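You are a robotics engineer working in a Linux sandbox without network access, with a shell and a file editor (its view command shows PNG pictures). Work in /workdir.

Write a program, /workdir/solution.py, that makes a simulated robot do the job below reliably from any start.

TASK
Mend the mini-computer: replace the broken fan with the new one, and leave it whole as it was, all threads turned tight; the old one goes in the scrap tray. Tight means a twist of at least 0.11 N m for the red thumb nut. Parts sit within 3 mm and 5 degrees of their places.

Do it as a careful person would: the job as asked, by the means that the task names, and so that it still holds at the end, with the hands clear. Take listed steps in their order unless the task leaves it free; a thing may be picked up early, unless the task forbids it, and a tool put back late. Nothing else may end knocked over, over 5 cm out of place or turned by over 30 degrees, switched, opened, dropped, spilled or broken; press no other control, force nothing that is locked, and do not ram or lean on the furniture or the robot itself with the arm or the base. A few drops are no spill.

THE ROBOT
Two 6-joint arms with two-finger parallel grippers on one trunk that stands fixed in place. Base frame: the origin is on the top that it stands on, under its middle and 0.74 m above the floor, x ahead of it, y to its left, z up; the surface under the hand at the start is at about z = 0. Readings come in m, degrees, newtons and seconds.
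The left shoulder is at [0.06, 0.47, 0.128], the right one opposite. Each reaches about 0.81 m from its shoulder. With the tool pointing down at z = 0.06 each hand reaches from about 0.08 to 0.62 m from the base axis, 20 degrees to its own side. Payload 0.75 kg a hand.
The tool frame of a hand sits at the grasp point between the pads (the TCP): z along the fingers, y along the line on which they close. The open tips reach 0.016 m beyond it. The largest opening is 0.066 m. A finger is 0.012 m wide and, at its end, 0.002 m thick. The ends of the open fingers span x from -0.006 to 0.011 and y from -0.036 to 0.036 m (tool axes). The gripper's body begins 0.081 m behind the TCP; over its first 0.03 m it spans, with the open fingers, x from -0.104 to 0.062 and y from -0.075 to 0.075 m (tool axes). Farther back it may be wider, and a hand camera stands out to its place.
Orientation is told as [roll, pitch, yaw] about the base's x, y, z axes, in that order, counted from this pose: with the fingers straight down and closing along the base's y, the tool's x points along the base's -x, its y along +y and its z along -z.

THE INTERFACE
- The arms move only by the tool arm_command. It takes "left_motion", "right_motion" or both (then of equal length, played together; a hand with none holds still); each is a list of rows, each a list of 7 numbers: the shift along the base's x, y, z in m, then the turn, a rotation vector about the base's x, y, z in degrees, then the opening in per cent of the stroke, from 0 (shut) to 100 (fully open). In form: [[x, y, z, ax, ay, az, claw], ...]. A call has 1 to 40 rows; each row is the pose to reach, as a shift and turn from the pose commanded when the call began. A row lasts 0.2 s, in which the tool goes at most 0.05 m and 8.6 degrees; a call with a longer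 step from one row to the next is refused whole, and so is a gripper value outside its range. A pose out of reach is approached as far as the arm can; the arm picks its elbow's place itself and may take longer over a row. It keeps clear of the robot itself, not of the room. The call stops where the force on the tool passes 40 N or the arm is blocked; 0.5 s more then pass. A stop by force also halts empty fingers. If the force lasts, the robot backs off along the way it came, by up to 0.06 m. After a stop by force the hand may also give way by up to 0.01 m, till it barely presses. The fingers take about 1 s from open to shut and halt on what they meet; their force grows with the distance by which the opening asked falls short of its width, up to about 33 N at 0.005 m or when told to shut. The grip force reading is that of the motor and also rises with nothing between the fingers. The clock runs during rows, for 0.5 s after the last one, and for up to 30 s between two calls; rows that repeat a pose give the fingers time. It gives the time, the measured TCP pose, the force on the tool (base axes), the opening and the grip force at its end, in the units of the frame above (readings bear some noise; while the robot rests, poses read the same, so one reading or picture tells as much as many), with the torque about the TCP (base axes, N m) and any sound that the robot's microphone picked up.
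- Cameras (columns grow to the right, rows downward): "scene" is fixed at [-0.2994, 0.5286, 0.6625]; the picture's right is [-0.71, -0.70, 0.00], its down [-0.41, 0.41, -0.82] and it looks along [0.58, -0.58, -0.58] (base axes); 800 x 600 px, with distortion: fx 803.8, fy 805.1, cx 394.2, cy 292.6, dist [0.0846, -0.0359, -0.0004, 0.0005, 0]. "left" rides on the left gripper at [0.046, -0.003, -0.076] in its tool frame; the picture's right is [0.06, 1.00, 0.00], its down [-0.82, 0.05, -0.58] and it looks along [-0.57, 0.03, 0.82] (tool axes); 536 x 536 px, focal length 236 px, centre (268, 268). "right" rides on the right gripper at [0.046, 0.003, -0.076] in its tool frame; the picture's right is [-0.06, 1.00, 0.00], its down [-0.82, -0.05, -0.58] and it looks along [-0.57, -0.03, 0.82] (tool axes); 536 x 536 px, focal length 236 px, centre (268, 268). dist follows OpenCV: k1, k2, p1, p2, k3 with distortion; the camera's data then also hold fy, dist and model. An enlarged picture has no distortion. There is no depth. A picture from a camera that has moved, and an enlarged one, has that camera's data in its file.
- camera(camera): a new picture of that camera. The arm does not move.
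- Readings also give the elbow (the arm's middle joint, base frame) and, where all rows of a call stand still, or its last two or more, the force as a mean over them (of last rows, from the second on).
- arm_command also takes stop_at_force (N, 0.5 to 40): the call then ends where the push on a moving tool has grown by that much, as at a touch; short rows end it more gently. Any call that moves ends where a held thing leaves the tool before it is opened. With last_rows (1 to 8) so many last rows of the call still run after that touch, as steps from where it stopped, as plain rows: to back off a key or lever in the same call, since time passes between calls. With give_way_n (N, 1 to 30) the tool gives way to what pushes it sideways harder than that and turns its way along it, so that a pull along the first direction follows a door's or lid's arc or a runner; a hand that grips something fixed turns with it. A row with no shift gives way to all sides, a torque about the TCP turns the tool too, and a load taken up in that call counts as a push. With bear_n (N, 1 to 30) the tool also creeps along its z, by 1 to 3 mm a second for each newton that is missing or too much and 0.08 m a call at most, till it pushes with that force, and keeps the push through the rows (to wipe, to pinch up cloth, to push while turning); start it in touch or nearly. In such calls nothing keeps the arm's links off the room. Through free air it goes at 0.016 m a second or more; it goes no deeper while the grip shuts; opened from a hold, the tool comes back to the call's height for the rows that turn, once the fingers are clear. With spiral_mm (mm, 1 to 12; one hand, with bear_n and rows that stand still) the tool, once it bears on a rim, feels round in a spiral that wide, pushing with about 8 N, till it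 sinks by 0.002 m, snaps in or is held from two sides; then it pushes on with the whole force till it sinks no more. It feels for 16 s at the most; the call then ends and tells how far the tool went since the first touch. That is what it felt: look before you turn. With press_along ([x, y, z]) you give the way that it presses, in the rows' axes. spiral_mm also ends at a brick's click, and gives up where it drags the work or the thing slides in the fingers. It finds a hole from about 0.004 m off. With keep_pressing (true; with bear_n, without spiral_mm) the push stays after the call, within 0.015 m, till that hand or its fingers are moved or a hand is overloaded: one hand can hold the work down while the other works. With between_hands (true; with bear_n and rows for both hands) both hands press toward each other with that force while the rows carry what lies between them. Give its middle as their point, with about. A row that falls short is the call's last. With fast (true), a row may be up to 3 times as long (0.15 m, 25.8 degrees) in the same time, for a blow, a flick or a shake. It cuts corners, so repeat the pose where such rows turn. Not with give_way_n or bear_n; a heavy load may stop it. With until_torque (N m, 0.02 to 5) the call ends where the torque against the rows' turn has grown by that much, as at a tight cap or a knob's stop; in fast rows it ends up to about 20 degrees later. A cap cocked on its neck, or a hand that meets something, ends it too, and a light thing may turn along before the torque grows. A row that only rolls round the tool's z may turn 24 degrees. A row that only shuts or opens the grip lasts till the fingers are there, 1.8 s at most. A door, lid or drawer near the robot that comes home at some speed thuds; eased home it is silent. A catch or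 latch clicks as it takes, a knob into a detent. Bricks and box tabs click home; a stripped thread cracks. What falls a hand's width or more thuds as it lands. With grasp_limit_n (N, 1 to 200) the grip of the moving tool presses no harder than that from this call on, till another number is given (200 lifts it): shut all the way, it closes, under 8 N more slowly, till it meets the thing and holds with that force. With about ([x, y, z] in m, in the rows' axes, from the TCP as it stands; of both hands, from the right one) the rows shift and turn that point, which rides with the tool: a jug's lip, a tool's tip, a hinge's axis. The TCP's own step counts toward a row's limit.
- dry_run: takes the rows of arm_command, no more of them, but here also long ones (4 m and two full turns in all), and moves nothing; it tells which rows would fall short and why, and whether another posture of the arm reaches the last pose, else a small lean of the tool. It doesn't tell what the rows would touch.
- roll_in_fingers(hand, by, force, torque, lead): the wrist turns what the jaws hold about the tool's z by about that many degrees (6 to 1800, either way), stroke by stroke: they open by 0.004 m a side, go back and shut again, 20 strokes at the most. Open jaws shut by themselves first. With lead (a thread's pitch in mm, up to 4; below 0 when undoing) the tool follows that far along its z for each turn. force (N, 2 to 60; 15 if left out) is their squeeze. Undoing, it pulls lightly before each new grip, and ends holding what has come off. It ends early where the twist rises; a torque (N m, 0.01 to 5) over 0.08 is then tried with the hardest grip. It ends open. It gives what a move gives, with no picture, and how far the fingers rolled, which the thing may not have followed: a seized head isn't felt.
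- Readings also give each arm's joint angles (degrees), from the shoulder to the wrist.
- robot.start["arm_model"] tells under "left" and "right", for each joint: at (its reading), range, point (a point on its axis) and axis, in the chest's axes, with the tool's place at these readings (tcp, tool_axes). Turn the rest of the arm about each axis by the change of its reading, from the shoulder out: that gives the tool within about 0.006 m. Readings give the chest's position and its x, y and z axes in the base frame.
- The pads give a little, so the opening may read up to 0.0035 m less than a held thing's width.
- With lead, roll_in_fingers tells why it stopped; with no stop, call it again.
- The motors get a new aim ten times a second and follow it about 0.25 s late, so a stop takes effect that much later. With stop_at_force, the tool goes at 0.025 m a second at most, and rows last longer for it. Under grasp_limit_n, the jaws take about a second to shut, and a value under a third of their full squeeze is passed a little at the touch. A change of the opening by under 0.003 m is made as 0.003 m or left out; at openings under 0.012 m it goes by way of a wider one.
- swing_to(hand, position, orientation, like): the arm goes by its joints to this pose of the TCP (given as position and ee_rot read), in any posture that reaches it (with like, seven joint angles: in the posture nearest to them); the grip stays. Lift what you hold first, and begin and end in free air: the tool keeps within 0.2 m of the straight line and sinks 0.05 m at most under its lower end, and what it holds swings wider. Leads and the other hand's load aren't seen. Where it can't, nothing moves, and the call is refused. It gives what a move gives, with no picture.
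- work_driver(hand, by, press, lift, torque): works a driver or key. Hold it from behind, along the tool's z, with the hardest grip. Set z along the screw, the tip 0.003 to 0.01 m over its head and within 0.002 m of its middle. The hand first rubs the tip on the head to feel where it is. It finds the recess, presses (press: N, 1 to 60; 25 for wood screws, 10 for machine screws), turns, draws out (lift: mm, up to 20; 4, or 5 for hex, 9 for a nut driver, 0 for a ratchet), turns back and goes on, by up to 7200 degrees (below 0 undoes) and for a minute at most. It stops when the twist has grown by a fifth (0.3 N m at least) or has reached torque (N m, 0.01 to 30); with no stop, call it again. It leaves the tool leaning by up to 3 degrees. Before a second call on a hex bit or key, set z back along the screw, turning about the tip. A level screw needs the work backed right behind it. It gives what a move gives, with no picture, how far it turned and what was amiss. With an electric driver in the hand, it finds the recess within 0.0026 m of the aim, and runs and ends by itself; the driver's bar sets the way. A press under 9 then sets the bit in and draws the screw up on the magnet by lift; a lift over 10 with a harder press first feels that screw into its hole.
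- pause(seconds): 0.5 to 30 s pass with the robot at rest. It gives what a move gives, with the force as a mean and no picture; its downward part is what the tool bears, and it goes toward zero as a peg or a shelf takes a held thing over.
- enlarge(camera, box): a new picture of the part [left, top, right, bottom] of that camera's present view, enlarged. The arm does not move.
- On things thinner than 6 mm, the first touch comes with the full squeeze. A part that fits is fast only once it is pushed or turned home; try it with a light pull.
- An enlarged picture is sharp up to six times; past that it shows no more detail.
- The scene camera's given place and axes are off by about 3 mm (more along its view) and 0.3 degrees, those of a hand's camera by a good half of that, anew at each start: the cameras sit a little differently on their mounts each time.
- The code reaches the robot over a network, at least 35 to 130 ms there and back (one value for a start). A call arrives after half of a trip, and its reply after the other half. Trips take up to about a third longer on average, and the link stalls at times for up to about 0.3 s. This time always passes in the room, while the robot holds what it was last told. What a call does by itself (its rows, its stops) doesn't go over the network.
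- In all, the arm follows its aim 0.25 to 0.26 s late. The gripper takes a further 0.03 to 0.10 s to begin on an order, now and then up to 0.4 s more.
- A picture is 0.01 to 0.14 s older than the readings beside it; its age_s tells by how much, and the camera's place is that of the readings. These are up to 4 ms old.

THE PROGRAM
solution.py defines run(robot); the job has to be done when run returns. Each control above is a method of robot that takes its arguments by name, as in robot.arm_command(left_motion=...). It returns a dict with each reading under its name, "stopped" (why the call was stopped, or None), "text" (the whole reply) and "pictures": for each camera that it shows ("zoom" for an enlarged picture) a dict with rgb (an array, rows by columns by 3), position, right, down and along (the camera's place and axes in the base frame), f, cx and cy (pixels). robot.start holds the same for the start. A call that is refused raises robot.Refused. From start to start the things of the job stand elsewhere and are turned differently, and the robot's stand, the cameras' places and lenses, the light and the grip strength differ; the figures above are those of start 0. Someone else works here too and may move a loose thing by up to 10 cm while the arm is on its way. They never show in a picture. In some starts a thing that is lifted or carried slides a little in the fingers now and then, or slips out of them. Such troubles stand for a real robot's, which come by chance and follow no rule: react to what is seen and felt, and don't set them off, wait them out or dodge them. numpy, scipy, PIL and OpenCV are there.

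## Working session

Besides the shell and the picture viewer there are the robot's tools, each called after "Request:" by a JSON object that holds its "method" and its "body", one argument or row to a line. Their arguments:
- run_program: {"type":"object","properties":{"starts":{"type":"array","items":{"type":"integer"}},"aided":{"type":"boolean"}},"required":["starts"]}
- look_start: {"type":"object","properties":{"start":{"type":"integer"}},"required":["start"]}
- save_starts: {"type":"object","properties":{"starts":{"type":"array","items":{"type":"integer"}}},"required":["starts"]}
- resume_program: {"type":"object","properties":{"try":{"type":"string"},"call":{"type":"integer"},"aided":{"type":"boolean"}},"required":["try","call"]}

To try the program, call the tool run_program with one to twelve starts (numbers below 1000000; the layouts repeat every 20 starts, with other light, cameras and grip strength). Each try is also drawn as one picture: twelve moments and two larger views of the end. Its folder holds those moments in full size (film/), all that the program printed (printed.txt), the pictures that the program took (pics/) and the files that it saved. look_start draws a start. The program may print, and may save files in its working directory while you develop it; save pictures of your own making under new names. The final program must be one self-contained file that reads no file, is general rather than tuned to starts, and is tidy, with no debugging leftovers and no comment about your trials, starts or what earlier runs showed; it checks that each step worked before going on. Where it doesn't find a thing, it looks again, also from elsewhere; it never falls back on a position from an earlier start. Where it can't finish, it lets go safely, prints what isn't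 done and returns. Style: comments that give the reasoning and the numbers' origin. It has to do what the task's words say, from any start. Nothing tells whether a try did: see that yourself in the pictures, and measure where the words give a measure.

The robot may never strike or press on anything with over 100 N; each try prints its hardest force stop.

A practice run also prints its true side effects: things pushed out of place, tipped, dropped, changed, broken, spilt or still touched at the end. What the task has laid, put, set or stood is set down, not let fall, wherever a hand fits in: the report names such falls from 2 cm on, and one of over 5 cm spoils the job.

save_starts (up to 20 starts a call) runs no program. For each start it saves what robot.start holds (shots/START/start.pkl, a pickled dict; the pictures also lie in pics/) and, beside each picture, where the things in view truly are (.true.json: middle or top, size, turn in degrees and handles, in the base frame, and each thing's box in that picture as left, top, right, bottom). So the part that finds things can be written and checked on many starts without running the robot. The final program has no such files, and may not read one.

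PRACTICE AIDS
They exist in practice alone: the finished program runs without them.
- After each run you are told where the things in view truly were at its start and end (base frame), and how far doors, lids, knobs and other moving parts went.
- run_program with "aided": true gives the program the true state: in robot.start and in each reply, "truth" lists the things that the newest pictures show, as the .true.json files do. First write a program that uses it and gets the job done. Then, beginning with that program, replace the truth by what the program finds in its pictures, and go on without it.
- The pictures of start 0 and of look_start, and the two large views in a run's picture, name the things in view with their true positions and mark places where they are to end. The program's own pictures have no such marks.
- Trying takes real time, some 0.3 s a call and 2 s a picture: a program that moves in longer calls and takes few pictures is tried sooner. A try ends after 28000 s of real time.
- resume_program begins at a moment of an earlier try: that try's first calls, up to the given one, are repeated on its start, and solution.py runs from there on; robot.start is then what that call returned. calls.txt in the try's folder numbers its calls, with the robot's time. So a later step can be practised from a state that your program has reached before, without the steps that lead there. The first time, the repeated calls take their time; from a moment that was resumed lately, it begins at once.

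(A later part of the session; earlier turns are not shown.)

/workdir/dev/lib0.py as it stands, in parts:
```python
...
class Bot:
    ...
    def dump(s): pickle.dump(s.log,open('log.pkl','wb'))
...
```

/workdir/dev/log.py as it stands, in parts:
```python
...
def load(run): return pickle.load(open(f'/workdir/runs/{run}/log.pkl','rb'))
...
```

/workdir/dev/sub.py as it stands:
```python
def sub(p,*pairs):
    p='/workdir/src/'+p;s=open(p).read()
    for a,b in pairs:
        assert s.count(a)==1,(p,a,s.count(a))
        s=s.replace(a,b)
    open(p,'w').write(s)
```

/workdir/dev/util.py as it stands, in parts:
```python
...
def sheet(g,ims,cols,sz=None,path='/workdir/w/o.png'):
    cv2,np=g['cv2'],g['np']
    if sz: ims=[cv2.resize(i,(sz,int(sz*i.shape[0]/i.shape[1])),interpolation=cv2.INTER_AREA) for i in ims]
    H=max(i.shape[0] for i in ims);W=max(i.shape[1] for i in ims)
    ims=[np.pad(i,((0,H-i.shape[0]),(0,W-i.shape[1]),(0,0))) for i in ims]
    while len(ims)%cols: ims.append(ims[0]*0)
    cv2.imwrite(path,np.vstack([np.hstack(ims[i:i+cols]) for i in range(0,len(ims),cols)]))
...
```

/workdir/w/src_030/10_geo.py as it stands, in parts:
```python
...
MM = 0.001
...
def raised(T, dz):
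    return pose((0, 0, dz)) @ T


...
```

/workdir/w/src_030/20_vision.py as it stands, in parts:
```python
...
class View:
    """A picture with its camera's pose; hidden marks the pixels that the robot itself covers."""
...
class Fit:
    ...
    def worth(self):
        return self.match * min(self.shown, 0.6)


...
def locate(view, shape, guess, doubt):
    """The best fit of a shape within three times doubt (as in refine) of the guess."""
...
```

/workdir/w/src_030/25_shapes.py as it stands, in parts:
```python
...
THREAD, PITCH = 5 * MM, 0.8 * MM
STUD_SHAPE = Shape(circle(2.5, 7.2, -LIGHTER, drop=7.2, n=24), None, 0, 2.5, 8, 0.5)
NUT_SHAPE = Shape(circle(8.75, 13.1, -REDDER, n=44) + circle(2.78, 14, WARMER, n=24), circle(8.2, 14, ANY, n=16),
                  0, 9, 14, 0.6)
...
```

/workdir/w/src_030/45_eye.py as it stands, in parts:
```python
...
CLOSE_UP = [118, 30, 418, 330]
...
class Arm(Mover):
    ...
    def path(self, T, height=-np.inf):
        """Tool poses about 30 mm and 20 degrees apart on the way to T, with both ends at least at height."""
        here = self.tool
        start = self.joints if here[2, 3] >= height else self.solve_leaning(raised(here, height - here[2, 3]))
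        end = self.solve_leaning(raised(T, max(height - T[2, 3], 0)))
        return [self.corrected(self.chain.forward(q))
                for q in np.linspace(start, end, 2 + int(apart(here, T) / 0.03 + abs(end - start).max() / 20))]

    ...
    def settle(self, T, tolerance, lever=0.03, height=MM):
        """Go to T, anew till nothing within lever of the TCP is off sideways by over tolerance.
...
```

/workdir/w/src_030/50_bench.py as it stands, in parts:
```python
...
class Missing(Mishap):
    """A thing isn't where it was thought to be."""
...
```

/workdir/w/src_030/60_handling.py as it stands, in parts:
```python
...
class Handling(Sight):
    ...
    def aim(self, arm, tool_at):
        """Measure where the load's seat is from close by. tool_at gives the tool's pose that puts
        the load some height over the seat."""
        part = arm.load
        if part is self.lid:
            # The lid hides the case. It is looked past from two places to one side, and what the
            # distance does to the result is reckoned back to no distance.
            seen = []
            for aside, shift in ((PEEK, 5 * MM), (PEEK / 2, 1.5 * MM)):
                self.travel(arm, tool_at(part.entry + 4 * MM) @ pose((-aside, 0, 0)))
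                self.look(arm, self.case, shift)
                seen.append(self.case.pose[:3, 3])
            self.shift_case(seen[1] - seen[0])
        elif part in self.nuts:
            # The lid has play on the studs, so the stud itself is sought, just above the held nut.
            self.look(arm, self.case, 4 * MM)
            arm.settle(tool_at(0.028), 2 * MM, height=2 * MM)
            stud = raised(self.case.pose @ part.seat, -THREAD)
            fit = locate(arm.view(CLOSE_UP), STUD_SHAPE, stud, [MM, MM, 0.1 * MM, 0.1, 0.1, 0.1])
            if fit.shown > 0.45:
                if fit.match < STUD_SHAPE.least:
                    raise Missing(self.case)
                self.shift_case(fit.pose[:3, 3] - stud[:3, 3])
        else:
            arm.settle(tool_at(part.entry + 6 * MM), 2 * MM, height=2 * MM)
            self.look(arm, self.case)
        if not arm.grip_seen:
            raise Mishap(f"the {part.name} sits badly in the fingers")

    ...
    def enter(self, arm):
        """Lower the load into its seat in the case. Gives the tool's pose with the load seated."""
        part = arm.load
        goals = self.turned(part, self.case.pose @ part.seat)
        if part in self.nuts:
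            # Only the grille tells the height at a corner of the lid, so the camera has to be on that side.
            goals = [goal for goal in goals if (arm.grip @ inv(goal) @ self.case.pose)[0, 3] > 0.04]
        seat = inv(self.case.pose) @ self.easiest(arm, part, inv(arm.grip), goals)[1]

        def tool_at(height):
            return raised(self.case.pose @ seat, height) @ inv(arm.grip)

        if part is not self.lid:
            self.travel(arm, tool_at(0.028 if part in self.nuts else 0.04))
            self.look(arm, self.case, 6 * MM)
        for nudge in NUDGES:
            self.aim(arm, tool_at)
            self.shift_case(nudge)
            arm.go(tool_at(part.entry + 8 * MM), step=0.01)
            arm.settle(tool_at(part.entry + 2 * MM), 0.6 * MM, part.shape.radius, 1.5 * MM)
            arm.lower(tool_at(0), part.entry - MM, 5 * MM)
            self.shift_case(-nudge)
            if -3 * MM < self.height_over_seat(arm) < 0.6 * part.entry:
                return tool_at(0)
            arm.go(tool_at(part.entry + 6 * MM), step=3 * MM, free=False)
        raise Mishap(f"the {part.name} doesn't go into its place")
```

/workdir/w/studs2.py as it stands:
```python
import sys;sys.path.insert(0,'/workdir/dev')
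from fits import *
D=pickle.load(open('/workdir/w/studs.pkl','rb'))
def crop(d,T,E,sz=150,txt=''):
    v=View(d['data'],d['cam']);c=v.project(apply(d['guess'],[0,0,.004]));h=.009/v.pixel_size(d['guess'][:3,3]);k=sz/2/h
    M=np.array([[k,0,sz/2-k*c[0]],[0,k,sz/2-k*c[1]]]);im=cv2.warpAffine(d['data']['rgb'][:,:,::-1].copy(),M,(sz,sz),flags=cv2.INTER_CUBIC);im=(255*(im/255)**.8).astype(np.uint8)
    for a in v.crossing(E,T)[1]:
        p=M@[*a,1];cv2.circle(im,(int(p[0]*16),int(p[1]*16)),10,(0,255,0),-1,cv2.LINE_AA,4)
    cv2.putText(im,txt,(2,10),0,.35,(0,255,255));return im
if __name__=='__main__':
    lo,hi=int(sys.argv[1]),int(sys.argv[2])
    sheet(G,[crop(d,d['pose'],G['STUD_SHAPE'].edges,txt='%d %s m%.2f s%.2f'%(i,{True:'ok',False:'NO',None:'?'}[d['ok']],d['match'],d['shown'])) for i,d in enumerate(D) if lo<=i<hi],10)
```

```bash
cd /workdir; export OMP_NUM_THREADS=1 OPENBLAS_NUM_THREADS=1; cat > w/studs3.py <<'E'
import sys;sys.path.insert(0,'/workdir/w');sys.path.insert(0,'/workdir/dev')
from studs2 import *
Shape,circle,LIGHTER,ANY=[G[k] for k in('Shape','circle','LIGHTER','ANY')]
shaft=circle(2.5,7.2,-LIGHTER,drop=7.2,n=24)
S={'old':Shape(shaft,None,0,2.5,8,.5),
   'tip':Shape(circle(1.65,8,-LIGHTER,n=20),None,0,2.5,8,.5),
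   'both':Shape(shaft+circle(1.65,8,-LIGHTER,n=16),None,0,2.5,8,.5)}
R=[]
for i,d in enumerate(D):
    v=View(d['data'],d['cam']);v.hidden=d['hidden']
    r={k:G['locate'](v,s,d['guess'],[1e-3,1e-3,1e-4,.1,.1,.1]) for k,s in S.items()}
    R.append({k:(f.pose,f.match,f.shown) for k,f in r.items()})
    print(i,d['run'][-8:],d['ok'],' | '.join('%s m%.2f s%.2f d%s'%(k,f.match,f.shown,np.round((f.pose-d['guess'])[:2,3]*1e3,1)) for k,f in r.items()))
pickle.dump(R,open('/workdir/w/studs3.pkl','wb'))
E
python3 w/studs3.py
```

```text
0 start102 True old m1.00 s0.54 d[-0.1 -1. ] | tip m0.80 s1.00 d[-2.6 -2.9] | both m0.70 s0.50 d[-0.1 -1. ]
1 start102 True old m1.00 s0.50 d[-0.2  0.9] | tip m0.50 s1.00 d[3.1 2.9] | both m0.92 s0.33 d[-0.2  1. ]
2 start103 True old m1.00 s0.50 d[-0.4  0.4] | tip m0.50 s1.00 d[-2.9  2.9] | both m0.92 s0.33 d[-0.4  0.4]
3 start103 True old m0.69 s0.54 d[-0.6 -0.5] | tip m1.00 s0.30 d[-0.8 -0.8] | both m0.71 s0.42 d[-0.8 -0.7]
4 start105 True old m1.00 s0.79 d[ 0.3 -1.5] | tip m0.65 s1.00 d[-0.2 -4.4] | both m0.59 s0.80 d[ 0.3 -1.5]
5 start105 True old m1.00 s0.58 d[ 0.2 -0.3] | tip m0.89 s0.45 d[ 0.7 -0.5] | both m0.74 s0.57 d[ 0.2 -0.3]
6 start107 True old m1.00 s0.62 d[-0.2  0.2] | tip m0.50 s0.80 d[-1.4 -0.1] | both m0.80 s0.62 d[-0.2  0.2]
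7 start107 True old m1.00 s0.46 d[ 0.7 -0.5] | tip m0.45 s1.00 d[ 1.5 -4. ] | both m0.76 s0.42 d[ 0.7 -0.5]
8 start110 True old m1.00 s0.54 d[-0.8 -1.1] | tip m0.80 s1.00 d[-3.6 -2.2] | both m0.68 s0.47 d[-0.8 -1.1]
9 start110 True old m0.70 s0.83 d[-0.3  0.7] | tip m0.81 s0.80 d[-0.3  0.2] | both m0.68 s0.78 d[-0.4  0.3]
10 start111 True old m0.73 s0.62 d[-1.2 -0.9] | tip m0.80 s1.00 d[-1.3 -3.7] | both m0.58 s0.60 d[-1.4 -0.8]
11 start111 False old m0.73 s0.62 d[0.4 0.5] | tip m1.00 s0.50 d[0.4 0.1] | both m0.74 s0.57 d[0.5 0.4]
12 start111 True old m0.79 s0.58 d[0.3 0.6] | tip m1.00 s0.45 d[0.2 0.2] | both m0.61 s0.57 d[-0.   0.5]
13 start112 False old m1.00 s0.71 d[-1.   0.6] | tip m0.45 s1.00 d[ 2.9 -1.8] | both m0.72 s0.62 d[-1.1  0.6]
14 start112 True old m0.95 s0.83 d[-1.1  0.7] | tip m0.50 s1.00 d[ 0.9 -0.4] | both m0.65 s0.78 d[-1.2  0.7]
15 start112 False old m0.85 s0.54 d[-1.1 -0.1] | tip m0.88 s0.40 d[-1.2 -0.4] | both m0.89 s0.47 d[-1.1 -0.2]
16 start112 True old m0.94 s0.67 d[-0.5  0.6] | tip m0.83 s0.60 d[-0.7  0.2] | both m0.70 s0.68 d[-0.5  0.5]
17 start114 True old m1.00 s0.75 d[-0.5  0. ] | tip m0.75 s1.00 d[-3.5 -2. ] | both m0.58 s0.78 d[-0.6  0. ]
18 start114 True old m0.59 s0.71 d[0.6 0.1] | tip m0.92 s0.60 d[-0.5 -0. ] | both m0.72 s0.62 d[-0.5  0.1]
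19 start115 True old m0.69 s0.67 d[-1.  -0.6] | tip m0.75 s1.00 d[-0.8 -4.3] | both m0.48 s0.78 d[ 0. -1.]
20 start115 True old m0.67 s0.50 d[-2.5 -2.8] | tip m1.00 s0.65 d[-0.4  0.6] | both m0.72 s0.62 d[-0.4  0.7]
21 start116 True old m0.58 s1.00 d[-0.   1.3] | tip m0.80 s1.00 d[0.1 1.3] | both m0.65 s1.00 d[0.  1.3]
22 start116 False old m0.67 s0.50 d[0.6 0.2] | tip m0.45 s1.00 d[3.5 2. ] | both m0.79 s0.35 d[-0.7  0.8]
23 start116 False old m0.75 s0.50 d[-0.4  0.4] | tip m0.61 s0.90 d[1.7 2.7] | both m0.64 s0.35 d[-0.4  0.4]
24 start116 True old m0.67 s0.50 d[0.6 0.3] | tip m1.00 s0.30 d[-0.6  0.9] | both m0.72 s0.45 d[-0.4  1. ]
25 start117 True old m1.00 s0.50 d[-0.2 -0.3] | tip m0.65 s1.00 d[-2.8 -0.9] | both m0.67 s0.45 d[-0.2 -0.3]
26 start117 True old m0.73 s0.46 d[-2.5 -2.4] | tip m0.79 s0.70 d[0.1 0.5] | both m0.59 s0.72 d[0.2 0.5]
27 start119 False old m0.67 s0.62 d[-0.3 -0.1] | tip m0.92 s0.60 d[-0.4 -0.4] | both m0.75 s0.60 d[-0.4 -0.2]
28 start119 False old m0.54 s1.00 d[-0.2  0.4] | tip m0.95 s1.00 d[-0.4 -0.2] | both m0.47 s1.00 d[-0.5  0. ]
29 start119 True old m0.60 s0.62 d[-0.3 -1.4] | tip m1.00 s0.75 d[-0.2 -0.2] | both m0.54 s0.88 d[-0.4  0.1]
30 start119 True old m1.00 s0.67 d[ 0.5 -1. ] | tip m0.55 s1.00 d[-0.4 -3.9] | both m0.30 s1.00 d[-0.  -4.5]
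31 start201 True old m0.81 s0.67 d[-0.4  0.6] | tip m0.80 s1.00 d[-3.2 -2. ] | both m0.65 s0.65 d[-0.4  0.5]
32 start201 False old m0.46 s1.00 d[0.8 0. ] | tip m0.60 s1.00 d[0.2 0.7] | both m0.57 s1.00 d[0.3 0.9]
33 start201 True old m0.75 s0.67 d[-0.4  1. ] | tip m0.91 s0.55 d[-0.5  0.8] | both m0.88 s0.60 d[-0.5  1. ]
34 start202 True old m0.56 s0.67 d[0.5 0.2] | tip m0.93 s0.70 d[ 0.5 -0. ] | both m0.75 s0.70 d[0.5 0.2]
35 start202 True old m0.76 s0.71 d[0.3 0.4] | tip m0.86 s0.70 d[0.  0.3] | both m0.71 s0.70 d[0.3 0.3]
36 start204 True old m0.94 s0.71 d[-0.1 -1.1] | tip m0.85 s1.00 d[-0.2 -4.2] | both m0.71 s0.70 d[-0.1 -1.2]
37 start204 True old m1.00 s0.54 d[-0.5 -0.4] | tip m1.00 s0.35 d[ 0.  -0.7] | both m0.75 s0.50 d[-0.2 -0.6]
38 start206 True old m1.00 s1.00 d[ 0.  -1.1] | tip m0.60 s1.00 d[ 0.4 -4. ] | both m0.68 s1.00 d[ 0.  -1.1]
39 start206 True old m1.00 s0.46 d[ 1.3 -1. ] | tip m0.53 s0.75 d[-0.9  0.2] | both m0.50 s0.65 d[ 0.4 -0. ]
40 start207 True old m0.71 s0.58 d[-0.1  0.2] | tip m0.91 s0.55 d[-0.1 -0.2] | both m0.83 s0.57 d[-0.1  0. ]
41 start207 True old m0.92 s0.54 d[-0.2  0.7] | tip m0.70 s1.00 d[-0.5 -1.9] | both m0.76 s0.53 d[-0.3  0.8]
42 start210 True old m1.00 s0.54 d[-0.2 -1.3] | tip m0.65 s1.00 d[-2.4 -4.2] | both m0.65 s0.50 d[-0.2 -1.3]
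43 start210 True old m0.78 s0.75 d[-0.5  0.2] | tip m0.92 s0.65 d[-0.4 -0.3] | both m0.71 s0.70 d[-0.5  0. ]
44 start203 True old m0.94 s0.71 d[ 0.1 -0.6] | tip m0.85 s1.00 d[-2.  -3.7] | both m0.57 s0.70 d[ 0.1 -0.6]
45 start203 False old m0.57 s0.58 d[ 1.1 -0.2] | tip m0.60 s1.00 d[1.1 2.6] | both m0.57 s0.35 d[-1.2 -0.4]
46 start203 True old m0.62 s0.67 d[0.5 0.4] | tip m1.00 s0.45 d[-1.4 -0.2] | both m0.60 s0.50 d[-1.4 -0.1]
47 start207 True old m0.60 s0.62 d[-0.7 -0.4] | tip m1.00 s0.50 d[-0.7 -0.9] | both m0.65 s0.57 d[-0.8 -0.8]
48 start207 True old m1.00 s0.58 d[1.2 0.3] | tip m0.90 s0.50 d[0.9 0.3] | both m1.00 s0.55 d[1.  0.3]
49 start208 True old m0.58 s0.79 d[-0.3 -0.6] | tip m0.94 s0.80 d[-0.1 -0.8] | both m0.78 s0.80 d[-0.3 -0.6]
50 start208 True old m0.88 s1.00 d[0.9 0.3] | tip m0.75 s1.00 d[0.5 0.2] | both m0.60 s1.00 d[0.7 0.3]
51 start211 False old m1.00 s0.75 d[ 0.6 -0.4] | tip m0.60 s1.00 d[-1.2 -2.4] | both m0.56 s0.85 d[ 0.5 -0.4]
52 start211 True old m0.83 s0.96 d[ 0.3 -0.4] | tip m0.65 s1.00 d[-1.9 -4.1] | both m0.51 s0.97 d[ 0.3 -0.4]
53 start211 False old m0.94 s0.71 d[0.5 0.7] | tip m0.55 s1.00 d[-2.4  1.5] | both m0.75 s0.70 d[0.5 0.5]
54 start211 True old m1.00 s0.50 d[-0.6 -0.1] | tip m0.55 s1.00 d[-3.5  0.8] | both m0.72 s0.45 d[-0.5 -0.1]
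55 start213 True old m1.00 s0.75 d[ 0.2 -0.4] | tip m0.65 s1.00 d[-2.3 -1.9] | both m0.73 s0.75 d[ 0.2 -0.4]
56 start213 True old m0.83 s1.00 d[ 1.  -0.5] | tip m0.65 s1.00 d[ 0.6 -1. ] | both m0.62 s1.00 d[ 0.8 -0.7]
57 start214 True old m1.00 s0.62 d[-0.4  0.8] | tip m0.70 s0.50 d[0.2 0.8] | both m0.80 s0.62 d[-0.4  0.8]
58 start214 True old m0.65 s0.71 d[ 0.4 -0. ] | tip m0.92 s0.65 d[-0.6 -0.2] | both m0.57 s0.70 d[-0.4 -0.1]
59 start215 True old m1.00 s0.83 d[-1.2 -0.3] | tip m0.60 s1.00 d[-3.7 -2. ] | both m0.56 s0.85 d[-1.2 -0.3]
60 start215 True old m0.58 s1.00 d[-0.1  0.4] | tip m0.70 s1.00 d[-0.2  0.1] | both m0.62 s1.00 d[-0.2  0.2]
61 start216 True old m0.94 s0.67 d[0.6 0.3] | tip m0.92 s0.60 d[ 0.9 -0.1] | both m0.70 s0.68 d[0.6 0.3]
62 start216 True old m0.71 s0.71 d[1.  0.6] | tip m1.00 s0.50 d[-0.7  0.7] | both m0.86 s0.53 d[-0.7  0.8]
63 start217 False old m1.00 s0.58 d[ 0. -1.] | tip m1.00 s0.40 d[ 0.5 -1.5] | both m0.68 s0.55 d[ 0.  -1.1]
64 start217 True old m1.00 s0.50 d[-0.4 -0.8] | tip m0.59 s0.85 d[-2.2  0.3] | both m0.67 s0.45 d[-0.3 -0.9]
65 start217 True old m0.67 s0.62 d[0.5 0.3] | tip m0.91 s0.55 d[-0.3  0.9] | both m0.75 s0.60 d[-0.4  1. ]
66 start218 True old m1.00 s0.54 d[0.1 0.1] | tip m0.56 s0.80 d[-1.5 -0.1] | both m0.70 s0.50 d[0.2 0. ]
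67 start218 False old m0.64 s0.46 d[-1.2 -2.7] | tip m1.00 s0.60 d[0.3 0.7] | both m0.64 s0.70 d[0.3 0.9]
68 start218 True old m0.50 s0.83 d[0.3 0.4] | tip m1.00 s0.95 d[-0.9  0.5] | both m0.66 s0.80 d[-0.9  0.5]
69 start219 True old m0.93 s0.62 d[-0.7 -0.3] | tip m0.70 s1.00 d[-0.9 -4. ] | both m0.71 s0.60 d[-0.7 -0.3]
70 start219 True old m0.67 s0.62 d[-0.8  0.6] | tip m1.00 s0.50 d[-0.8  0.3] | both m0.62 s0.60 d[-0.8  0.3]
71 start300 True old m0.92 s0.54 d[-0.  1.] | tip m1.00 s0.45 d[0.2 0.9] | both m0.95 s0.50 d[0. 1.]
72 start300 True old m0.93 s0.62 d[-0.1  0.5] | tip m0.73 s0.55 d[-0.5  0.5] | both m0.72 s0.62 d[-0.1  0.5]
73 start302 True old m0.94 s0.75 d[ 0.3 -0. ] | tip m0.75 s1.00 d[-2.4 -1.4] | both m0.61 s0.78 d[ 0.3 -0.1]
74 start302 True old m1.00 s0.50 d[ 0.9 -0.1] | tip m1.00 s0.45 d[ 0.6 -0. ] | both m0.90 s0.50 d[ 0.8 -0.1]
75 start304 True old m0.81 s0.67 d[ 0.4 -0.2] | tip m0.65 s1.00 d[-1.  -2.5] | both m0.63 s0.68 d[ 0.4 -0.2]
76 start304 True old m0.93 s0.58 d[1.  1.5] | tip m0.79 s0.70 d[-0.8  1.3] | both m0.64 s0.55 d[1.  1.5]
77 start305 True old m0.88 s0.71 d[ 1.3 -1.8] | tip m0.79 s0.70 d[ 0.9 -1.8] | both m0.67 s0.75 d[ 1.3 -1.8]
78 start305 True old m0.94 s0.67 d[ 0.5 -0.8] | tip m0.77 s0.65 d[ 0.9 -1. ] | both m0.71 s0.70 d[ 0.5 -0.8]
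79 start306 True old m0.88 s0.67 d[-0.1 -0.3] | tip m0.70 s1.00 d[-0.7 -4.3] | both m0.54 s0.65 d[-0.1 -0.3]
80 start306 True old m0.71 s0.71 d[-0.2 -1.1] | tip m0.92 s0.60 d[ 0.2 -1.4] | both m0.62 s0.60 d[ 0.1 -1.4]
81 start308 True old m1.00 s0.50 d[-0.5  0.5] | tip m0.50 s0.70 d[ 2.5 -0.2] | both m1.00 s0.30 d[-0.5  0.5]
82 start308 True old m0.65 s0.96 d[-0.2  1.4] | tip m0.60 s1.00 d[0.  1.5] | both m0.79 s0.97 d[-0.2  1.4]
83 start309 True old m0.79 s0.58 d[ 0.6 -0.4] | tip m0.85 s1.00 d[-1.1 -3.6] | both m0.68 s0.55 d[ 0.6 -0.3]
84 start309 True old m0.65 s0.71 d[-0.  -0.1] | tip m0.92 s0.60 d[-0.  -0.5] | both m0.68 s0.70 d[-0.1 -0.2]
85 start312 True old m1.00 s0.67 d[-1. -0.] | tip m0.60 s1.00 d[-2.3 -2.7] | both m0.57 s0.70 d[-1. -0.]
86 start312 True old m0.85 s0.54 d[-0.4 -1.5] | tip m0.50 s1.00 d[-2.5  1.5] | both m0.60 s0.50 d[-0.4 -1.5]
87 start303 False old m0.96 s0.96 d[-0.1 -0.6] | tip m0.65 s1.00 d[-2.3 -2.8] | both m0.58 s0.95 d[-0.1 -0.6]
88 start303 True old m1.00 s0.75 d[ 0.3 -0.4] | tip m0.65 s1.00 d[-2.1 -3.5] | both m0.67 s0.75 d[ 0.3 -0.5]
89 start303 False old m0.58 s0.50 d[-2.1 -2.1] | tip m1.00 s0.55 d[-1.  -0.2] | both m0.67 s0.60 d[-1.1 -0.1]
90 start303 True old m0.56 s0.75 d[0.4 0.1] | tip m1.00 s0.55 d[-1.4 -0.5] | both m0.58 s0.60 d[-1.4 -0.4]
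91 start310 True old m0.93 s0.62 d[-1.  -0.3] | tip m0.60 s1.00 d[-3.9 -1.3] | both m0.64 s0.55 d[-1.  -0.3]
92 start310 True old m0.73 s0.62 d[-0.2  0.3] | tip m1.00 s0.45 d[-0.1  0.2] | both m0.74 s0.57 d[-0.2  0.2]
93 start313 True old m1.00 s0.67 d[-0.4  0.5] | tip m0.56 s0.80 d[-0.6 -0.4] | both m0.78 s0.68 d[-0.4  0.5]
94 start313 True old m0.67 s1.00 d[0.6 0.1] | tip m0.65 s1.00 d[ 0.3 -0.1] | both m0.62 s1.00 d[0.5 0.1]
95 start314 True old m0.89 s0.75 d[-0.5 -0.1] | tip m0.71 s0.70 d[ 0.  -0.3] | both m0.71 s0.78 d[-0.5 -0.1]
96 start314 False old m0.67 s0.50 d[-2.  -3.4] | tip m1.00 s0.70 d[-0.7  0.3] | both m0.71 s0.70 d[-0.7  0.3]
97 start314 False old m0.50 s0.67 d[0.2 0.6] | tip m1.00 s0.60 d[-1.1  0.8] | both m0.69 s0.65 d[-0.9  0.8]
98 start314 False old m0.58 s0.50 d[-2.5 -2.9] | tip m1.00 s1.00 d[-0.6  0.7] | both m0.67 s0.90 d[-0.6  0.7]
99 start314 False old m0.58 s0.50 d[-2.8 -2.6] | tip m0.95 s1.00 d[-0.6  0.6] | both m0.45 s1.00 d[-0.4  0.7]
100 start314 False old m0.62 s0.54 d[-0.1  0.7] | tip m1.00 s0.40 d[-0.3  0.6] | both m0.75 s0.50 d[-0.3  0.6]
101 start314 False old m0.50 s0.75 d[0.6 0.7] | tip m1.00 s0.60 d[-0.6  0.4] | both m0.60 s0.62 d[-0.6  0.4]
102 start314 True old m0.54 s1.00 d[0.5 0.6] | tip m1.00 s1.00 d[-0.5  0.5] | both m0.63 s0.95 d[-0.4  0.5]
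103 start315 True old m1.00 s0.83 d[-1.1 -1.4] | tip m0.65 s1.00 d[-3.6 -2.6] | both m0.60 s0.88 d[-1.1 -1.4]
104 start315 True old m0.64 s0.58 d[-0.4 -0.6] | tip m0.80 s0.50 d[-0.4 -0.9] | both m0.67 s0.53 d[-0.4 -0.8]
105 start316 True old m0.71 s1.00 d[-0.7  0. ] | tip m0.70 s1.00 d[-0.6 -0.5] | both m0.60 s1.00 d[-0.7 -0. ]
106 start316 True old m0.93 s0.62 d[-0.3  0.6] | tip m1.00 s0.45 d[-0.4  0.3] | both m0.79 s0.60 d[-0.4  0.5]
107 start317 True old m1.00 s0.75 d[-1.1 -0.5] | tip m0.45 s1.00 d[-4.7 -0.2] | both m0.58 s0.82 d[-1.1 -0.5]
108 start317 True old m0.46 s1.00 d[-0.2  0.2] | tip m0.82 s0.85 d[-1.3  0.3] | both m0.55 s0.82 d[-1.3  0.4]
109 start318 True old m0.94 s0.67 d[ 0.4 -0.6] | tip m0.70 s1.00 d[-3.   0.1] | both m0.72 s0.62 d[ 0.4 -0.6]
110 start318 True old m0.63 s0.79 d[ 0.5 -0.6] | tip m0.93 s0.70 d[-0.4 -0.7] | both m0.64 s0.70 d[-0.4 -0.7]
111 start319 True old m1.00 s0.54 d[-1.1  0. ] | tip m0.75 s1.00 d[-2.2 -2.5] | both m0.70 s0.50 d[-1.1  0. ]
112 start319 True old m0.70 s0.83 d[0.  0.8] | tip m0.78 s0.90 d[0.1 0.4] | both m0.69 s0.90 d[-0.   0.8]
113 start321 True old m1.00 s0.79 d[-0.5 -1.5] | tip m0.45 s1.00 d[-1.8 -2.3] | both m0.70 s0.82 d[-0.5 -1.5]
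114 start321 True old m1.00 s0.46 d[ 0.9 -1. ] | tip m0.50 s1.00 d[3.6 1.6] | both m0.79 s0.35 d[ 0.9 -1. ]
115 start327 True old m0.80 s0.83 d[-0.8  0.6] | tip m1.00 s0.95 d[-0.7  0.6] | both m0.86 s0.90 d[-0.8  0.6]
116 start327 True old m1.00 s0.54 d[0.  0.3] | tip m1.00 s0.50 d[-0.1  0.2] | both m0.95 s0.53 d[-0.1  0.3]
117 start331 False old m1.00 s0.46 d[1.3 0.7] | tip m0.79 s0.70 d[-0.8 -1.9] | both m0.61 s0.45 d[ 0.7 -0.4]
118 start331 True old m0.91 s0.46 d[ 0.3 -0.1] | tip m0.69 s0.80 d[-1.5 -3.3] | both m0.91 s0.28 d[ 0.3 -0.1]
119 start331 True old m0.92 s0.50 d[-1.1 -0.4] | tip m1.00 s0.40 d[-0.9 -0.5] | both m0.78 s0.45 d[-1.1 -0.6]
```

```bash
cd /workdir; export OMP_NUM_THREADS=1 OPENBLAS_NUM_THREADS=1; cat > w/studs4.py <<'E'
import sys;sys.path.insert(0,'/workdir/w');sys.path.insert(0,'/workdir/dev')
from studs2 import *
Shape,circle,LIGHTER,ANY=[G[k] for k in('Shape','circle','LIGHTER','ANY')]
shaft=circle(2.5,7.2,-LIGHTER,drop=7.2,n=24)
s=Shape(shaft+circle(1.65,8,-LIGHTER,n=16),None,0,2.5,8,.5);s.grain=1e-3
R=pickle.load(open('/workdir/w/studs3.pkl','rb'));ims=[]
for i,d in enumerate(D):
    v=View(d['data'],d['cam']);v.hidden=d['hidden']
    f=G['locate'](v,s,d['guess'],[1e-3,1e-3,1e-4,.1,.1,.1])
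    R[i]['fine']=(f.pose,f.match,f.shown)
    a=np.linalg.norm((f.pose-R[i]['both'][0])[:2,3]);b=np.linalg.norm((f.pose-R[i]['old'][0])[:2,3])
    if a>3e-4 or b>5e-4:
        print(i,d['run'][-8:],d['ok'],' | '.join('%s m%.2f s%.2f d%s'%(k,m,sh,np.round((p-d['guess'])[:2,3]*1e3,1)) for k,(p,m,sh) in R[i].items() if k!='tip'))
        ims.append(crop(d,f.pose,s.edges,txt='%d m%.2f s%.2f'%(i,f.match,f.shown)))
print(np.sort([r['fine'][1] for r in R]),np.sort([r['fine'][2] for r in R]))
sheet(G,ims,8)
E
python3 w/studs4.py
```

```text
18 start114 True old m0.59 s0.71 d[0.6 0.1] | both m0.72 s0.62 d[-0.5  0.1] | fine m0.72 s0.62 d[-0.5  0.1]
19 start115 True old m0.69 s0.67 d[-1.  -0.6] | both m0.48 s0.78 d[ 0. -1.] | fine m0.48 s0.78 d[ 0. -1.]
20 start115 True old m0.67 s0.50 d[-2.5 -2.8] | both m0.72 s0.62 d[-0.4  0.7] | fine m0.72 s0.62 d[-0.4  0.7]
22 start116 False old m0.67 s0.50 d[0.6 0.2] | both m0.79 s0.35 d[-0.7  0.8] | fine m0.65 s0.42 d[0.5 0. ]
24 start116 True old m0.67 s0.50 d[0.6 0.3] | both m0.72 s0.45 d[-0.4  1. ] | fine m0.72 s0.45 d[-0.6  1. ]
26 start117 True old m0.73 s0.46 d[-2.5 -2.4] | both m0.59 s0.72 d[0.2 0.5] | fine m0.59 s0.72 d[0.2 0.5]
28 start119 False old m0.54 s1.00 d[-0.2  0.4] | both m0.47 s1.00 d[-0.5  0. ] | fine m0.47 s1.00 d[-0.5  0. ]
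29 start119 True old m0.60 s0.62 d[-0.3 -1.4] | both m0.54 s0.88 d[-0.4  0.1] | fine m0.54 s0.88 d[-0.4  0.1]
30 start119 True old m1.00 s0.67 d[ 0.5 -1. ] | both m0.30 s1.00 d[-0.  -4.5] | fine m0.35 s1.00 d[-0.2 -3.9]
32 start201 False old m0.46 s1.00 d[0.8 0. ] | both m0.57 s1.00 d[0.3 0.9] | fine m0.57 s1.00 d[0.3 0.9]
39 start206 True old m1.00 s0.46 d[ 1.3 -1. ] | both m0.50 s0.65 d[ 0.4 -0. ] | fine m0.69 s0.40 d[ 1.2 -1. ]
45 start203 False old m0.57 s0.58 d[ 1.1 -0.2] | both m0.57 s0.35 d[-1.2 -0.4] | fine m0.57 s0.35 d[-1.2 -0.4]
46 start203 True old m0.62 s0.67 d[0.5 0.4] | both m0.60 s0.50 d[-1.4 -0.1] | fine m0.60 s0.50 d[-1.4 -0.1]
47 start207 True old m0.60 s0.62 d[-0.7 -0.4] | both m0.65 s0.57 d[-0.8 -0.8] | fine m0.61 s0.57 d[-0.8 -0.9]
58 start214 True old m0.65 s0.71 d[ 0.4 -0. ] | both m0.57 s0.70 d[-0.4 -0.1] | fine m0.57 s0.70 d[-0.4 -0.1]
62 start216 True old m0.71 s0.71 d[1.  0.6] | both m0.86 s0.53 d[-0.7  0.8] | fine m0.86 s0.53 d[-0.7  0.8]
65 start217 True old m0.67 s0.62 d[0.5 0.3] | both m0.75 s0.60 d[-0.4  1. ] | fine m0.75 s0.60 d[-0.4  1. ]
67 start218 False old m0.64 s0.46 d[-1.2 -2.7] | both m0.64 s0.70 d[0.3 0.9] | fine m0.64 s0.70 d[0.3 0.9]
68 start218 True old m0.50 s0.83 d[0.3 0.4] | both m0.66 s0.80 d[-0.9  0.5] | fine m0.67 s0.82 d[-0.9  0.6]
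89 start303 False old m0.58 s0.50 d[-2.1 -2.1] | both m0.67 s0.60 d[-1.1 -0.1] | fine m0.67 s0.60 d[-1.1 -0.1]
90 start303 True old m0.56 s0.75 d[0.4 0.1] | both m0.58 s0.60 d[-1.4 -0.4] | fine m0.58 s0.60 d[-1.4 -0.4]
96 start314 False old m0.67 s0.50 d[-2.  -3.4] | both m0.71 s0.70 d[-0.7  0.3] | fine m0.71 s0.70 d[-0.7  0.3]
97 start314 False old m0.50 s0.67 d[0.2 0.6] | both m0.69 s0.65 d[-0.9  0.8] | fine m0.69 s0.65 d[-1.   0.8]
98 start314 False old m0.58 s0.50 d[-2.5 -2.9] | both m0.67 s0.90 d[-0.6  0.7] | fine m0.67 s0.90 d[-0.6  0.7]
99 start314 False old m0.58 s0.50 d[-2.8 -2.6] | both m0.45 s1.00 d[-0.4  0.7] | fine m0.45 s1.00 d[-0.4  0.7]
101 start314 False old m0.50 s0.75 d[0.6 0.7] | both m0.60 s0.62 d[-0.6  0.4] | fine m0.60 s0.62 d[-0.6  0.4]
102 start314 True old m0.54 s1.00 d[0.5 0.6] | both m0.63 s0.95 d[-0.4  0.5] | fine m0.63 s0.95 d[-0.4  0.5]
108 start317 True old m0.46 s1.00 d[-0.2  0.2] | both m0.55 s0.82 d[-1.3  0.4] | fine m0.55 s0.82 d[-1.3  0.4]
110 start318 True old m0.63 s0.79 d[ 0.5 -0.6] | both m0.64 s0.70 d[-0.4 -0.7] | fine m0.64 s0.70 d[-0.4 -0.7]
117 start331 False old m1.00 s0.46 d[1.3 0.7] | both m0.61 s0.45 d[ 0.7 -0.4] | fine m0.61 s0.45 d[ 0.7 -0.4]
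[0.35 0.45 0.47 0.48 0.51 0.54 0.55 0.56 0.56 0.57 0.57 0.57 0.57 0.57 0.58 0.58 0.58 0.58 0.58 0.58 0.59 0.59 0.6  0.6  0.6  0.6  0.6  0.6  0.61 0.61 0.61 0.61 0.62 0.62 0.62 0.62 0.63 0.63 0.63
 0.64 0.64 0.64 0.64 0.64 0.64 0.65 0.65 0.65 0.65 0.67 0.67 0.67 0.67 0.67 0.67 0.67 0.68 0.68 0.68 0.68 0.68 0.68 0.68 0.69 0.69 0.69 0.69 0.7  0.7  0.7  0.7  0.7  0.7  0.71 0.71 0.71 0.71 0.71
 0.71 0.71 0.72 0.72 0.72 0.72 0.72 0.72 0.73 0.74 0.74 0.74 0.75 0.75 0.75 0.75 0.75 0.75 0.76 0.76 0.77 0.78 0.78 0.78 0.79 0.79 0.8  0.8  0.83 0.83 0.86 0.86 0.88 0.89 0.9  0.91 0.92 0.95 0.95
 1.   1.   1.  ] [0.28 0.3  0.3  0.33 0.35 0.35 0.35 0.4  0.42 0.42 0.42 0.45 0.45 0.45 0.45 0.45 0.45 0.47 0.47 0.5  0.5  0.5  0.5  0.5  0.5  0.5  0.5  0.5  0.5  0.53 0.53 0.53 0.53 0.55 0.55 0.55 0.55 0.55 0.57
 0.57 0.57 0.57 0.57 0.57 0.6  0.6  0.6  0.6  0.6  0.6  0.6  0.6  0.6  0.62 0.62 0.62 0.62 0.62 0.62 0.62 0.62 0.65 0.65 0.65 0.68 0.68 0.68 0.68 0.7  0.7  0.7  0.7  0.7  0.7  0.7  0.7  0.7  0.7
 0.7  0.7  0.7  0.7  0.72 0.72 0.75 0.75 0.78 0.78 0.78 0.78 0.78 0.8  0.8  0.82 0.82 0.82 0.82 0.85 0.85 0.88 0.88 0.88 0.9  0.9  0.9  0.95 0.95 0.97 0.97 1.   1.   1.   1.   1.   1.   1.   1.
 1.   1.   1.  ]
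```

View /workdir/w/o.png

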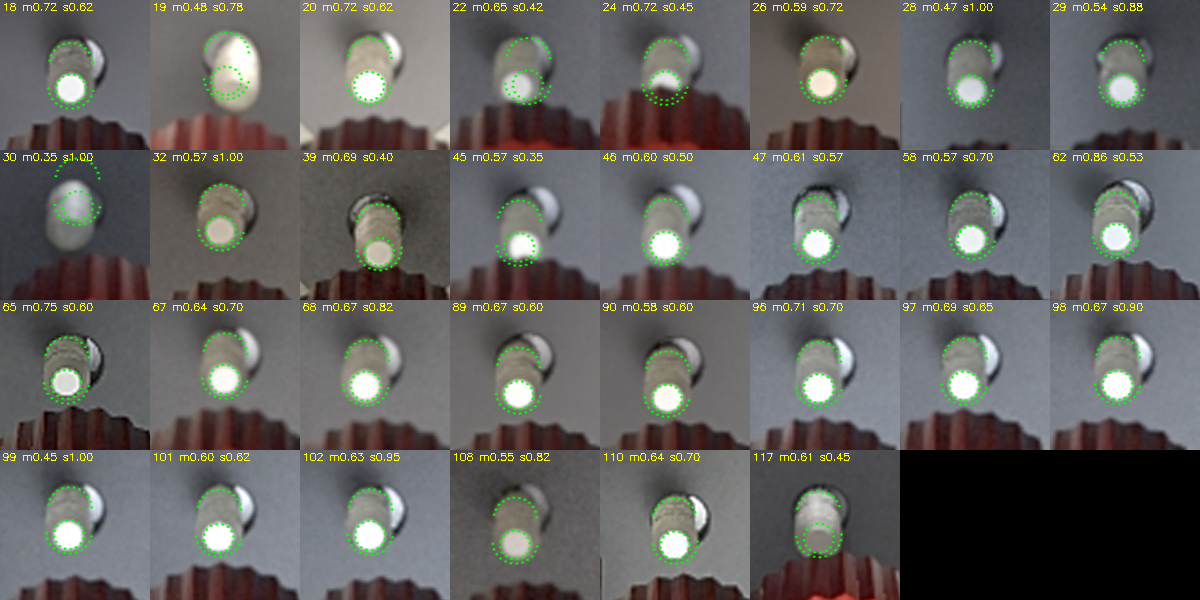

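```bash
cd /workdir; export OMP_NUM_THREADS=1 OPENBLAS_NUM_THREADS=1; cat > /tmp/e.py <<'E'
from sub import sub
sub('25_shapes.py',('''STUD_SHAPE = Shape(circle(2.5, 7.2, -LIGHTER, drop=7.2, n=24), None, 0, 2.5, 8, 0.5)
''','''# As the light falls, either a stud's shaft is bright, or its flat tip glints and the shaft hardly shows.
STUD_SHAFT = circle(2.5, 7.2, -LIGHTER, drop=7.2, n=24)
STUD_SHAPES = [Shape(STUD_SHAFT, None, 0, 2.5, 8, 0.8),
               Shape(STUD_SHAFT + circle(1.65, 8, -LIGHTER, n=16), None, 0, 2.5, 8, 0.58)]
'''))
sub('60_handling.py',('''            arm.settle(tool_at(0.028), 2 * MM, height=2 * MM)
            stud = raised(self.case.pose @ part.seat, -THREAD)
            fit = locate(arm.view(CLOSE_UP), STUD_SHAPE, stud, [MM, MM, 0.1 * MM, 0.1, 0.1, 0.1])
            if fit.shown > 0.45:
                if fit.match < STUD_SHAPE.least:
                    raise Missing(self.case)
''','''            arm.settle(tool_at(0.032), 2 * MM, height=2 * MM)
            stud, view = raised(self.case.pose @ part.seat, -THREAD), arm.view(CLOSE_UP)
            fit, sure = max(((locate(view, shape, stud, [MM, MM, 0.1 * MM, 0.1, 0.1, 0.1]), shape.sure)
                             for shape in STUD_SHAPES), key=lambda pair: pair[0].worth() / pair[1])
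            if fit.shown > 0.4:
                if fit.match < 0.6 * sure:
                    raise Missing(self.case)
'''),('tool_at(0.028 if part in self.nuts else 0.04)','tool_at(0.032 if part in self.nuts else 0.04)'))
E
cd dev; PYTHONPATH=. python3 /tmp/e.py; cd ..; cat dev/alias.py; grep -n STUD_SHAPE dev/*.py
python3 - <<'E'
import pickle,numpy as np
R=pickle.load(open('/workdir/w/studs3.pkl','rb'))
o=[]
for i,r in enumerate(R):
    k,s=max((('old',.8),('both',.58)),key=lambda p:r[p[0]][1]*min(r[p[0]][2],.6)/p[1])
    o.append((round(r[k][1]/s,2),i,k,round(r[k][2],2)))
print(sorted(o)[:15]);print([x for x in o if x[1] in(19,22,26,30,39,45,67,89,96,97,98,99,117)])
E
```

```text
NEW_FAN_SHAPE,FALLEN_NEW_FAN_SHAPE,EDGE_NEW_FAN_SHAPE=NEW_FAN_SHAPES
OLD_FAN_SHAPE,FALLEN_OLD_FAN_SHAPE,EDGE_OLD_FAN_SHAPE=OLD_FAN_SHAPES
STANDING_NUT_SHAPE,FLIPPED_NUT_SHAPE,LYING_NUT_SHAPE=FALLEN_NUT_SHAPES
[(np.float64(0.71), 45, 'old', np.float64(0.58)), (np.float64(0.78), 99, 'both', np.float64(1.0)), (np.float64(0.82), 28, 'both', np.float64(1.0)), (np.float64(0.86), 19, 'old', np.float64(0.67)), (np.float64(0.94), 23, 'old', np.float64(0.5)), (np.float64(0.94), 29, 'both', np.float64(0.88)), (np.float64(0.94), 108, 'both', np.float64(0.82)), (np.float64(0.99), 32, 'both', np.float64(1.0)), (np.float64(0.99), 58, 'both', np.float64(0.7)), (np.float64(1.01), 10, 'both', np.float64(0.6)), (np.float64(1.01), 26, 'both', np.float64(0.72)), (np.float64(1.01), 90, 'both', np.float64(0.6)), (np.float64(1.03), 46, 'both', np.float64(0.5)), (np.float64(1.03), 52, 'old', np.float64(0.96)), (np.float64(1.03), 101, 'both', np.float64(0.62))]
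[(np.float64(0.86), 19, 'old', np.float64(0.67)), (np.float64(1.35), 22, 'both', np.float64(0.35)), (np.float64(1.01), 26, 'both', np.float64(0.72)), (np.float64(1.25), 30, 'old', np.float64(0.67)), (np.float64(1.25), 39, 'old', np.float64(0.46)), (np.float64(0.71), 45, 'old', np.float64(0.58)), (np.float64(1.11), 67, 'both', np.float64(0.7)), (np.float64(1.15), 89, 'both', np.float64(0.6)), (np.float64(1.23), 96, 'both', np.float64(0.7)), (np.float64(1.19), 97, 'both', np.float64(0.65)), (np.float64(1.15), 98, 'both', np.float64(0.9)), (np.float64(0.78), 99, 'both', np.float64(1.0)), (np.float64(1.25), 117, 'old', np.float64(0.46))]
```

```bash
cd /workdir; export OMP_NUM_THREADS=1 OPENBLAS_NUM_THREADS=1; echo 'SHAFT_SHAPE,TIP_SHAPE=STUD_SHAPES' >> dev/alias.py; sed -i 's/^STANDING_NUT_SHAPE,FLIPPED_NUT_SHAPE,LYING_NUT_SHAPE=FALLEN_NUT_SHAPES$/&\nSHAFT_SHAPE,TIP_SHAPE=STUD_SHAPES/' dev/hook.py; echo 'STUD_SHAPE=SHAFT_SHAPE' >> dev/alias.py; python3 w/mis.py 030; cat dev/log.py | head -60
```

```text
030_start303 5 #8 look_around/_s/survey/go_home/travel ('the right arm fell short of a pose',)
030_start314 890 #1604 screw_on/enter ("the thumb nut doesn't go into its place",)
      fit#1601 LID (251.6 67.7 41.8 y-27.6 t0.0) d [-0.9, -0.8, -0.2, -0.0, 0.0, -0.1] m1.00 s0.29
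030_start317 123 #190 remove/unscrew/turn_nut ('a loose nut rose with the hand',)
      fit#187 NUT (433.3 43.4 66.6 y-54.5 t0.4) d [0.3, -0.3, -0.5, 0.1, 0.3, -0.0] m0.87 s0.82
      fit#188 LID (352.3 56.3 40.2 y-53.2 t1.1) d [-0.7, -0.3, -1.8, 1.1, -0.1, 1.1] m0.78 s0.37
      fit#189 LID (357.6 57.4 52.8 y-65.3 t1.2) d [4.5, 0.8, -1.2, -0.3, -1.2, -10.9] m0.31 s0.33
030_start317 522 #921 fit/enter/aim/look/give_up_on/__init__ ("the case isn't where it was",)
      fit#918 LID (404.0 48.3 48.4 y-55.1 t0.8) d [0.0, -0.0, -0.0, -0.1, -0.0, 0.1] m0.79 s0.69
      fit#919 LID (404.0 48.3 48.4 y-55.1 t0.9) d [0.0, -0.0, -0.0, -0.1, -0.0, 0.1] m0.79 s0.69
      fit#920 CASE (348.0 55.7 -0.8 y-57.0 t0.2) d [-2.0, -1.9, -0.8, -0.2, 0.1, -1.8] m0.88 s0.08
030_start318 491 #842 fit/fetch/take/lift/__init__ ('the new fan slipped out of the fingers',)
      before [('omputer', [322, 23, 27], -29.0, 0), ('ir duct', [107, 171, 9], -29.0, 0), ('ter lid', [321, 270, 9], -29.0, 0), ('new fan', [205, -95, 6], -29.0, 0), ('umb nut', [197, 123, 7], -101.0, 0), ('umb nut', [406, 159, 7], -60.0, 0), ('ken fan', [363, -228, 10], -86.0, 0)]
      after [('new fan', [220, -105, 6], -30.0, 0)]
030_start321 324 #518 remove/put_aside/set_down/travel/__init__ ('the lid slipped out of the fingers',)
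      before [('omputer', [317, 282, 27], -57.0, 0), ('ir duct', [317, 282, 41], -57.0, 0), ('ter lid', [317, 281, 51], -57.0, 0), ('new fan', [293, 8, 6], -80.0, 0), ('umb nut', [175, 255, 7], -133.0, 0), ('umb nut', [458, 202, 7], 172.0, 0), ('ken fan', [317, 282, 30], -57.0, 0)]
      after []
030_start321 429 #727 scrap/travel/__init__ ('the broken fan slipped out of the fingers',)
      before [('omputer', [317, 282, 27], -57.0, 0), ('ir duct', [206, 157, 9], -57.0, 0), ('ter lid', [307, 508, 9], -59.0, 0), ('new fan', [293, 8, 6], -80.0, 0), ('umb nut', [175, 255, 7], -133.0, 0), ('umb nut', [458, 202, 7], 172.0, 0), ('ken fan', [320, 278, 74], -56.0, 0)]
      after [('ken fan', [398, 182, 6], -79.0, 0)]
030_start327 456 #781 fit/fetch/take/grip/approach/look/give_up_on/__init__ ("the air duct isn't where it was",)
      fit#779 DUCT (219.4 282.7 0.0 y-82.3 t0.0) d [0.0, 0.0, 0.0, 0.0, 0.0, 0.0] m0.00 s1.00
      fit#780 DUCT (335.7 316.9 0.0 y-80.5 t0.0) d [116.3, 34.2, 0.0, 0.0, 0.0, 1.8] m0.33 s0.82
"""log.py run [from [to]] [-v]: prints a run's log"""
import sys;sys.path.insert(0,'/workdir/dev')
from util import *
load_src(globals(),'25');G=globals()
def load(run): return pickle.load(open(f'/workdir/runs/{run}/log.pkl','rb'))
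def short(w): return '/'.join(w.split('/')[-4:])
def P(T): return '(%.1f %.1f %.1f y%.1f t%.1f)'%(*(T[:3,3]*1e3),yaw_of(T),min(tilt_of(T),180-tilt_of(T)))
if __name__=='__main__':
    a=[x for x in sys.argv[1:] if x[0]!='-'];L=load(a[0]);lo=int(a[1]) if len(a)>1 else 0;hi=int(a[2]) if len(a)>2 else 10**6;n=0;last=None
    brief='-b' in sys.argv;fits='-f' in sys.argv
    for i,e in enumerate(L):
        if e['kind']=='call': n=e['n']
        if not lo<=n<=hi: continue
        if e['kind']=='call':
            top=e['where'].split('/')[0];r=e['r']
            if brief or fits:
                w='/'.join(e['where'].split('/')[:2])
                if brief and w!=last and not w.startswith(('unscrew/turn','unscrew/centre','screw_on/turn','screw_on/centre')): print(n,'t%.0f'%r.get('time_s',0),w)
                last=w
                if r.get('stopped') and 'until_torque' not in e['args']: print(n,'STOP',r['stopped'])
                continue
            if e['control'] in('camera','enlarge'): continue
            h=e['args'].get('hand') or ('left' if 'left_motion' in e['args'] else 'right');T=readpose(G,r,h);rows=e['args'].get(h+'_motion')
            print(n,'t%.0f'%r['time_s'],short(e['where'])[-34:],h[0],len(rows) if rows else e['control'],P(T@FINGERS_DOWN),'F',np.round(r[h+'_ft_force']).astype(int).tolist(),'Tz %.2f'%r[h+'_torque'][2],'w%.1f'%(r[h+'_grip_width']*1e3),r['stopped'] or '',r.get('heard') or '',e['text'] if '-v' in sys.argv else '')
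        elif e['kind']=='fit' and not brief:
            d=gap(e['guess'],e['pose']);print('  ',n,'fit#%d'%i,short(e['where'])[-26:],e['shape'][:-6],P(e['pose']),'d',np.round(d*[1e3,1e3,1e3,1,1,1],1).tolist(),'m%.2f s%.2f'%(e['match'],e['shown']))
        elif e['kind']=='note': print('  ',n,'NOTE',short(e['where']),e['text'])
        elif e['kind'] in('mishap','refused'): print('  ',n,e['kind'].upper(),e['where'],e['why'][:200])
```

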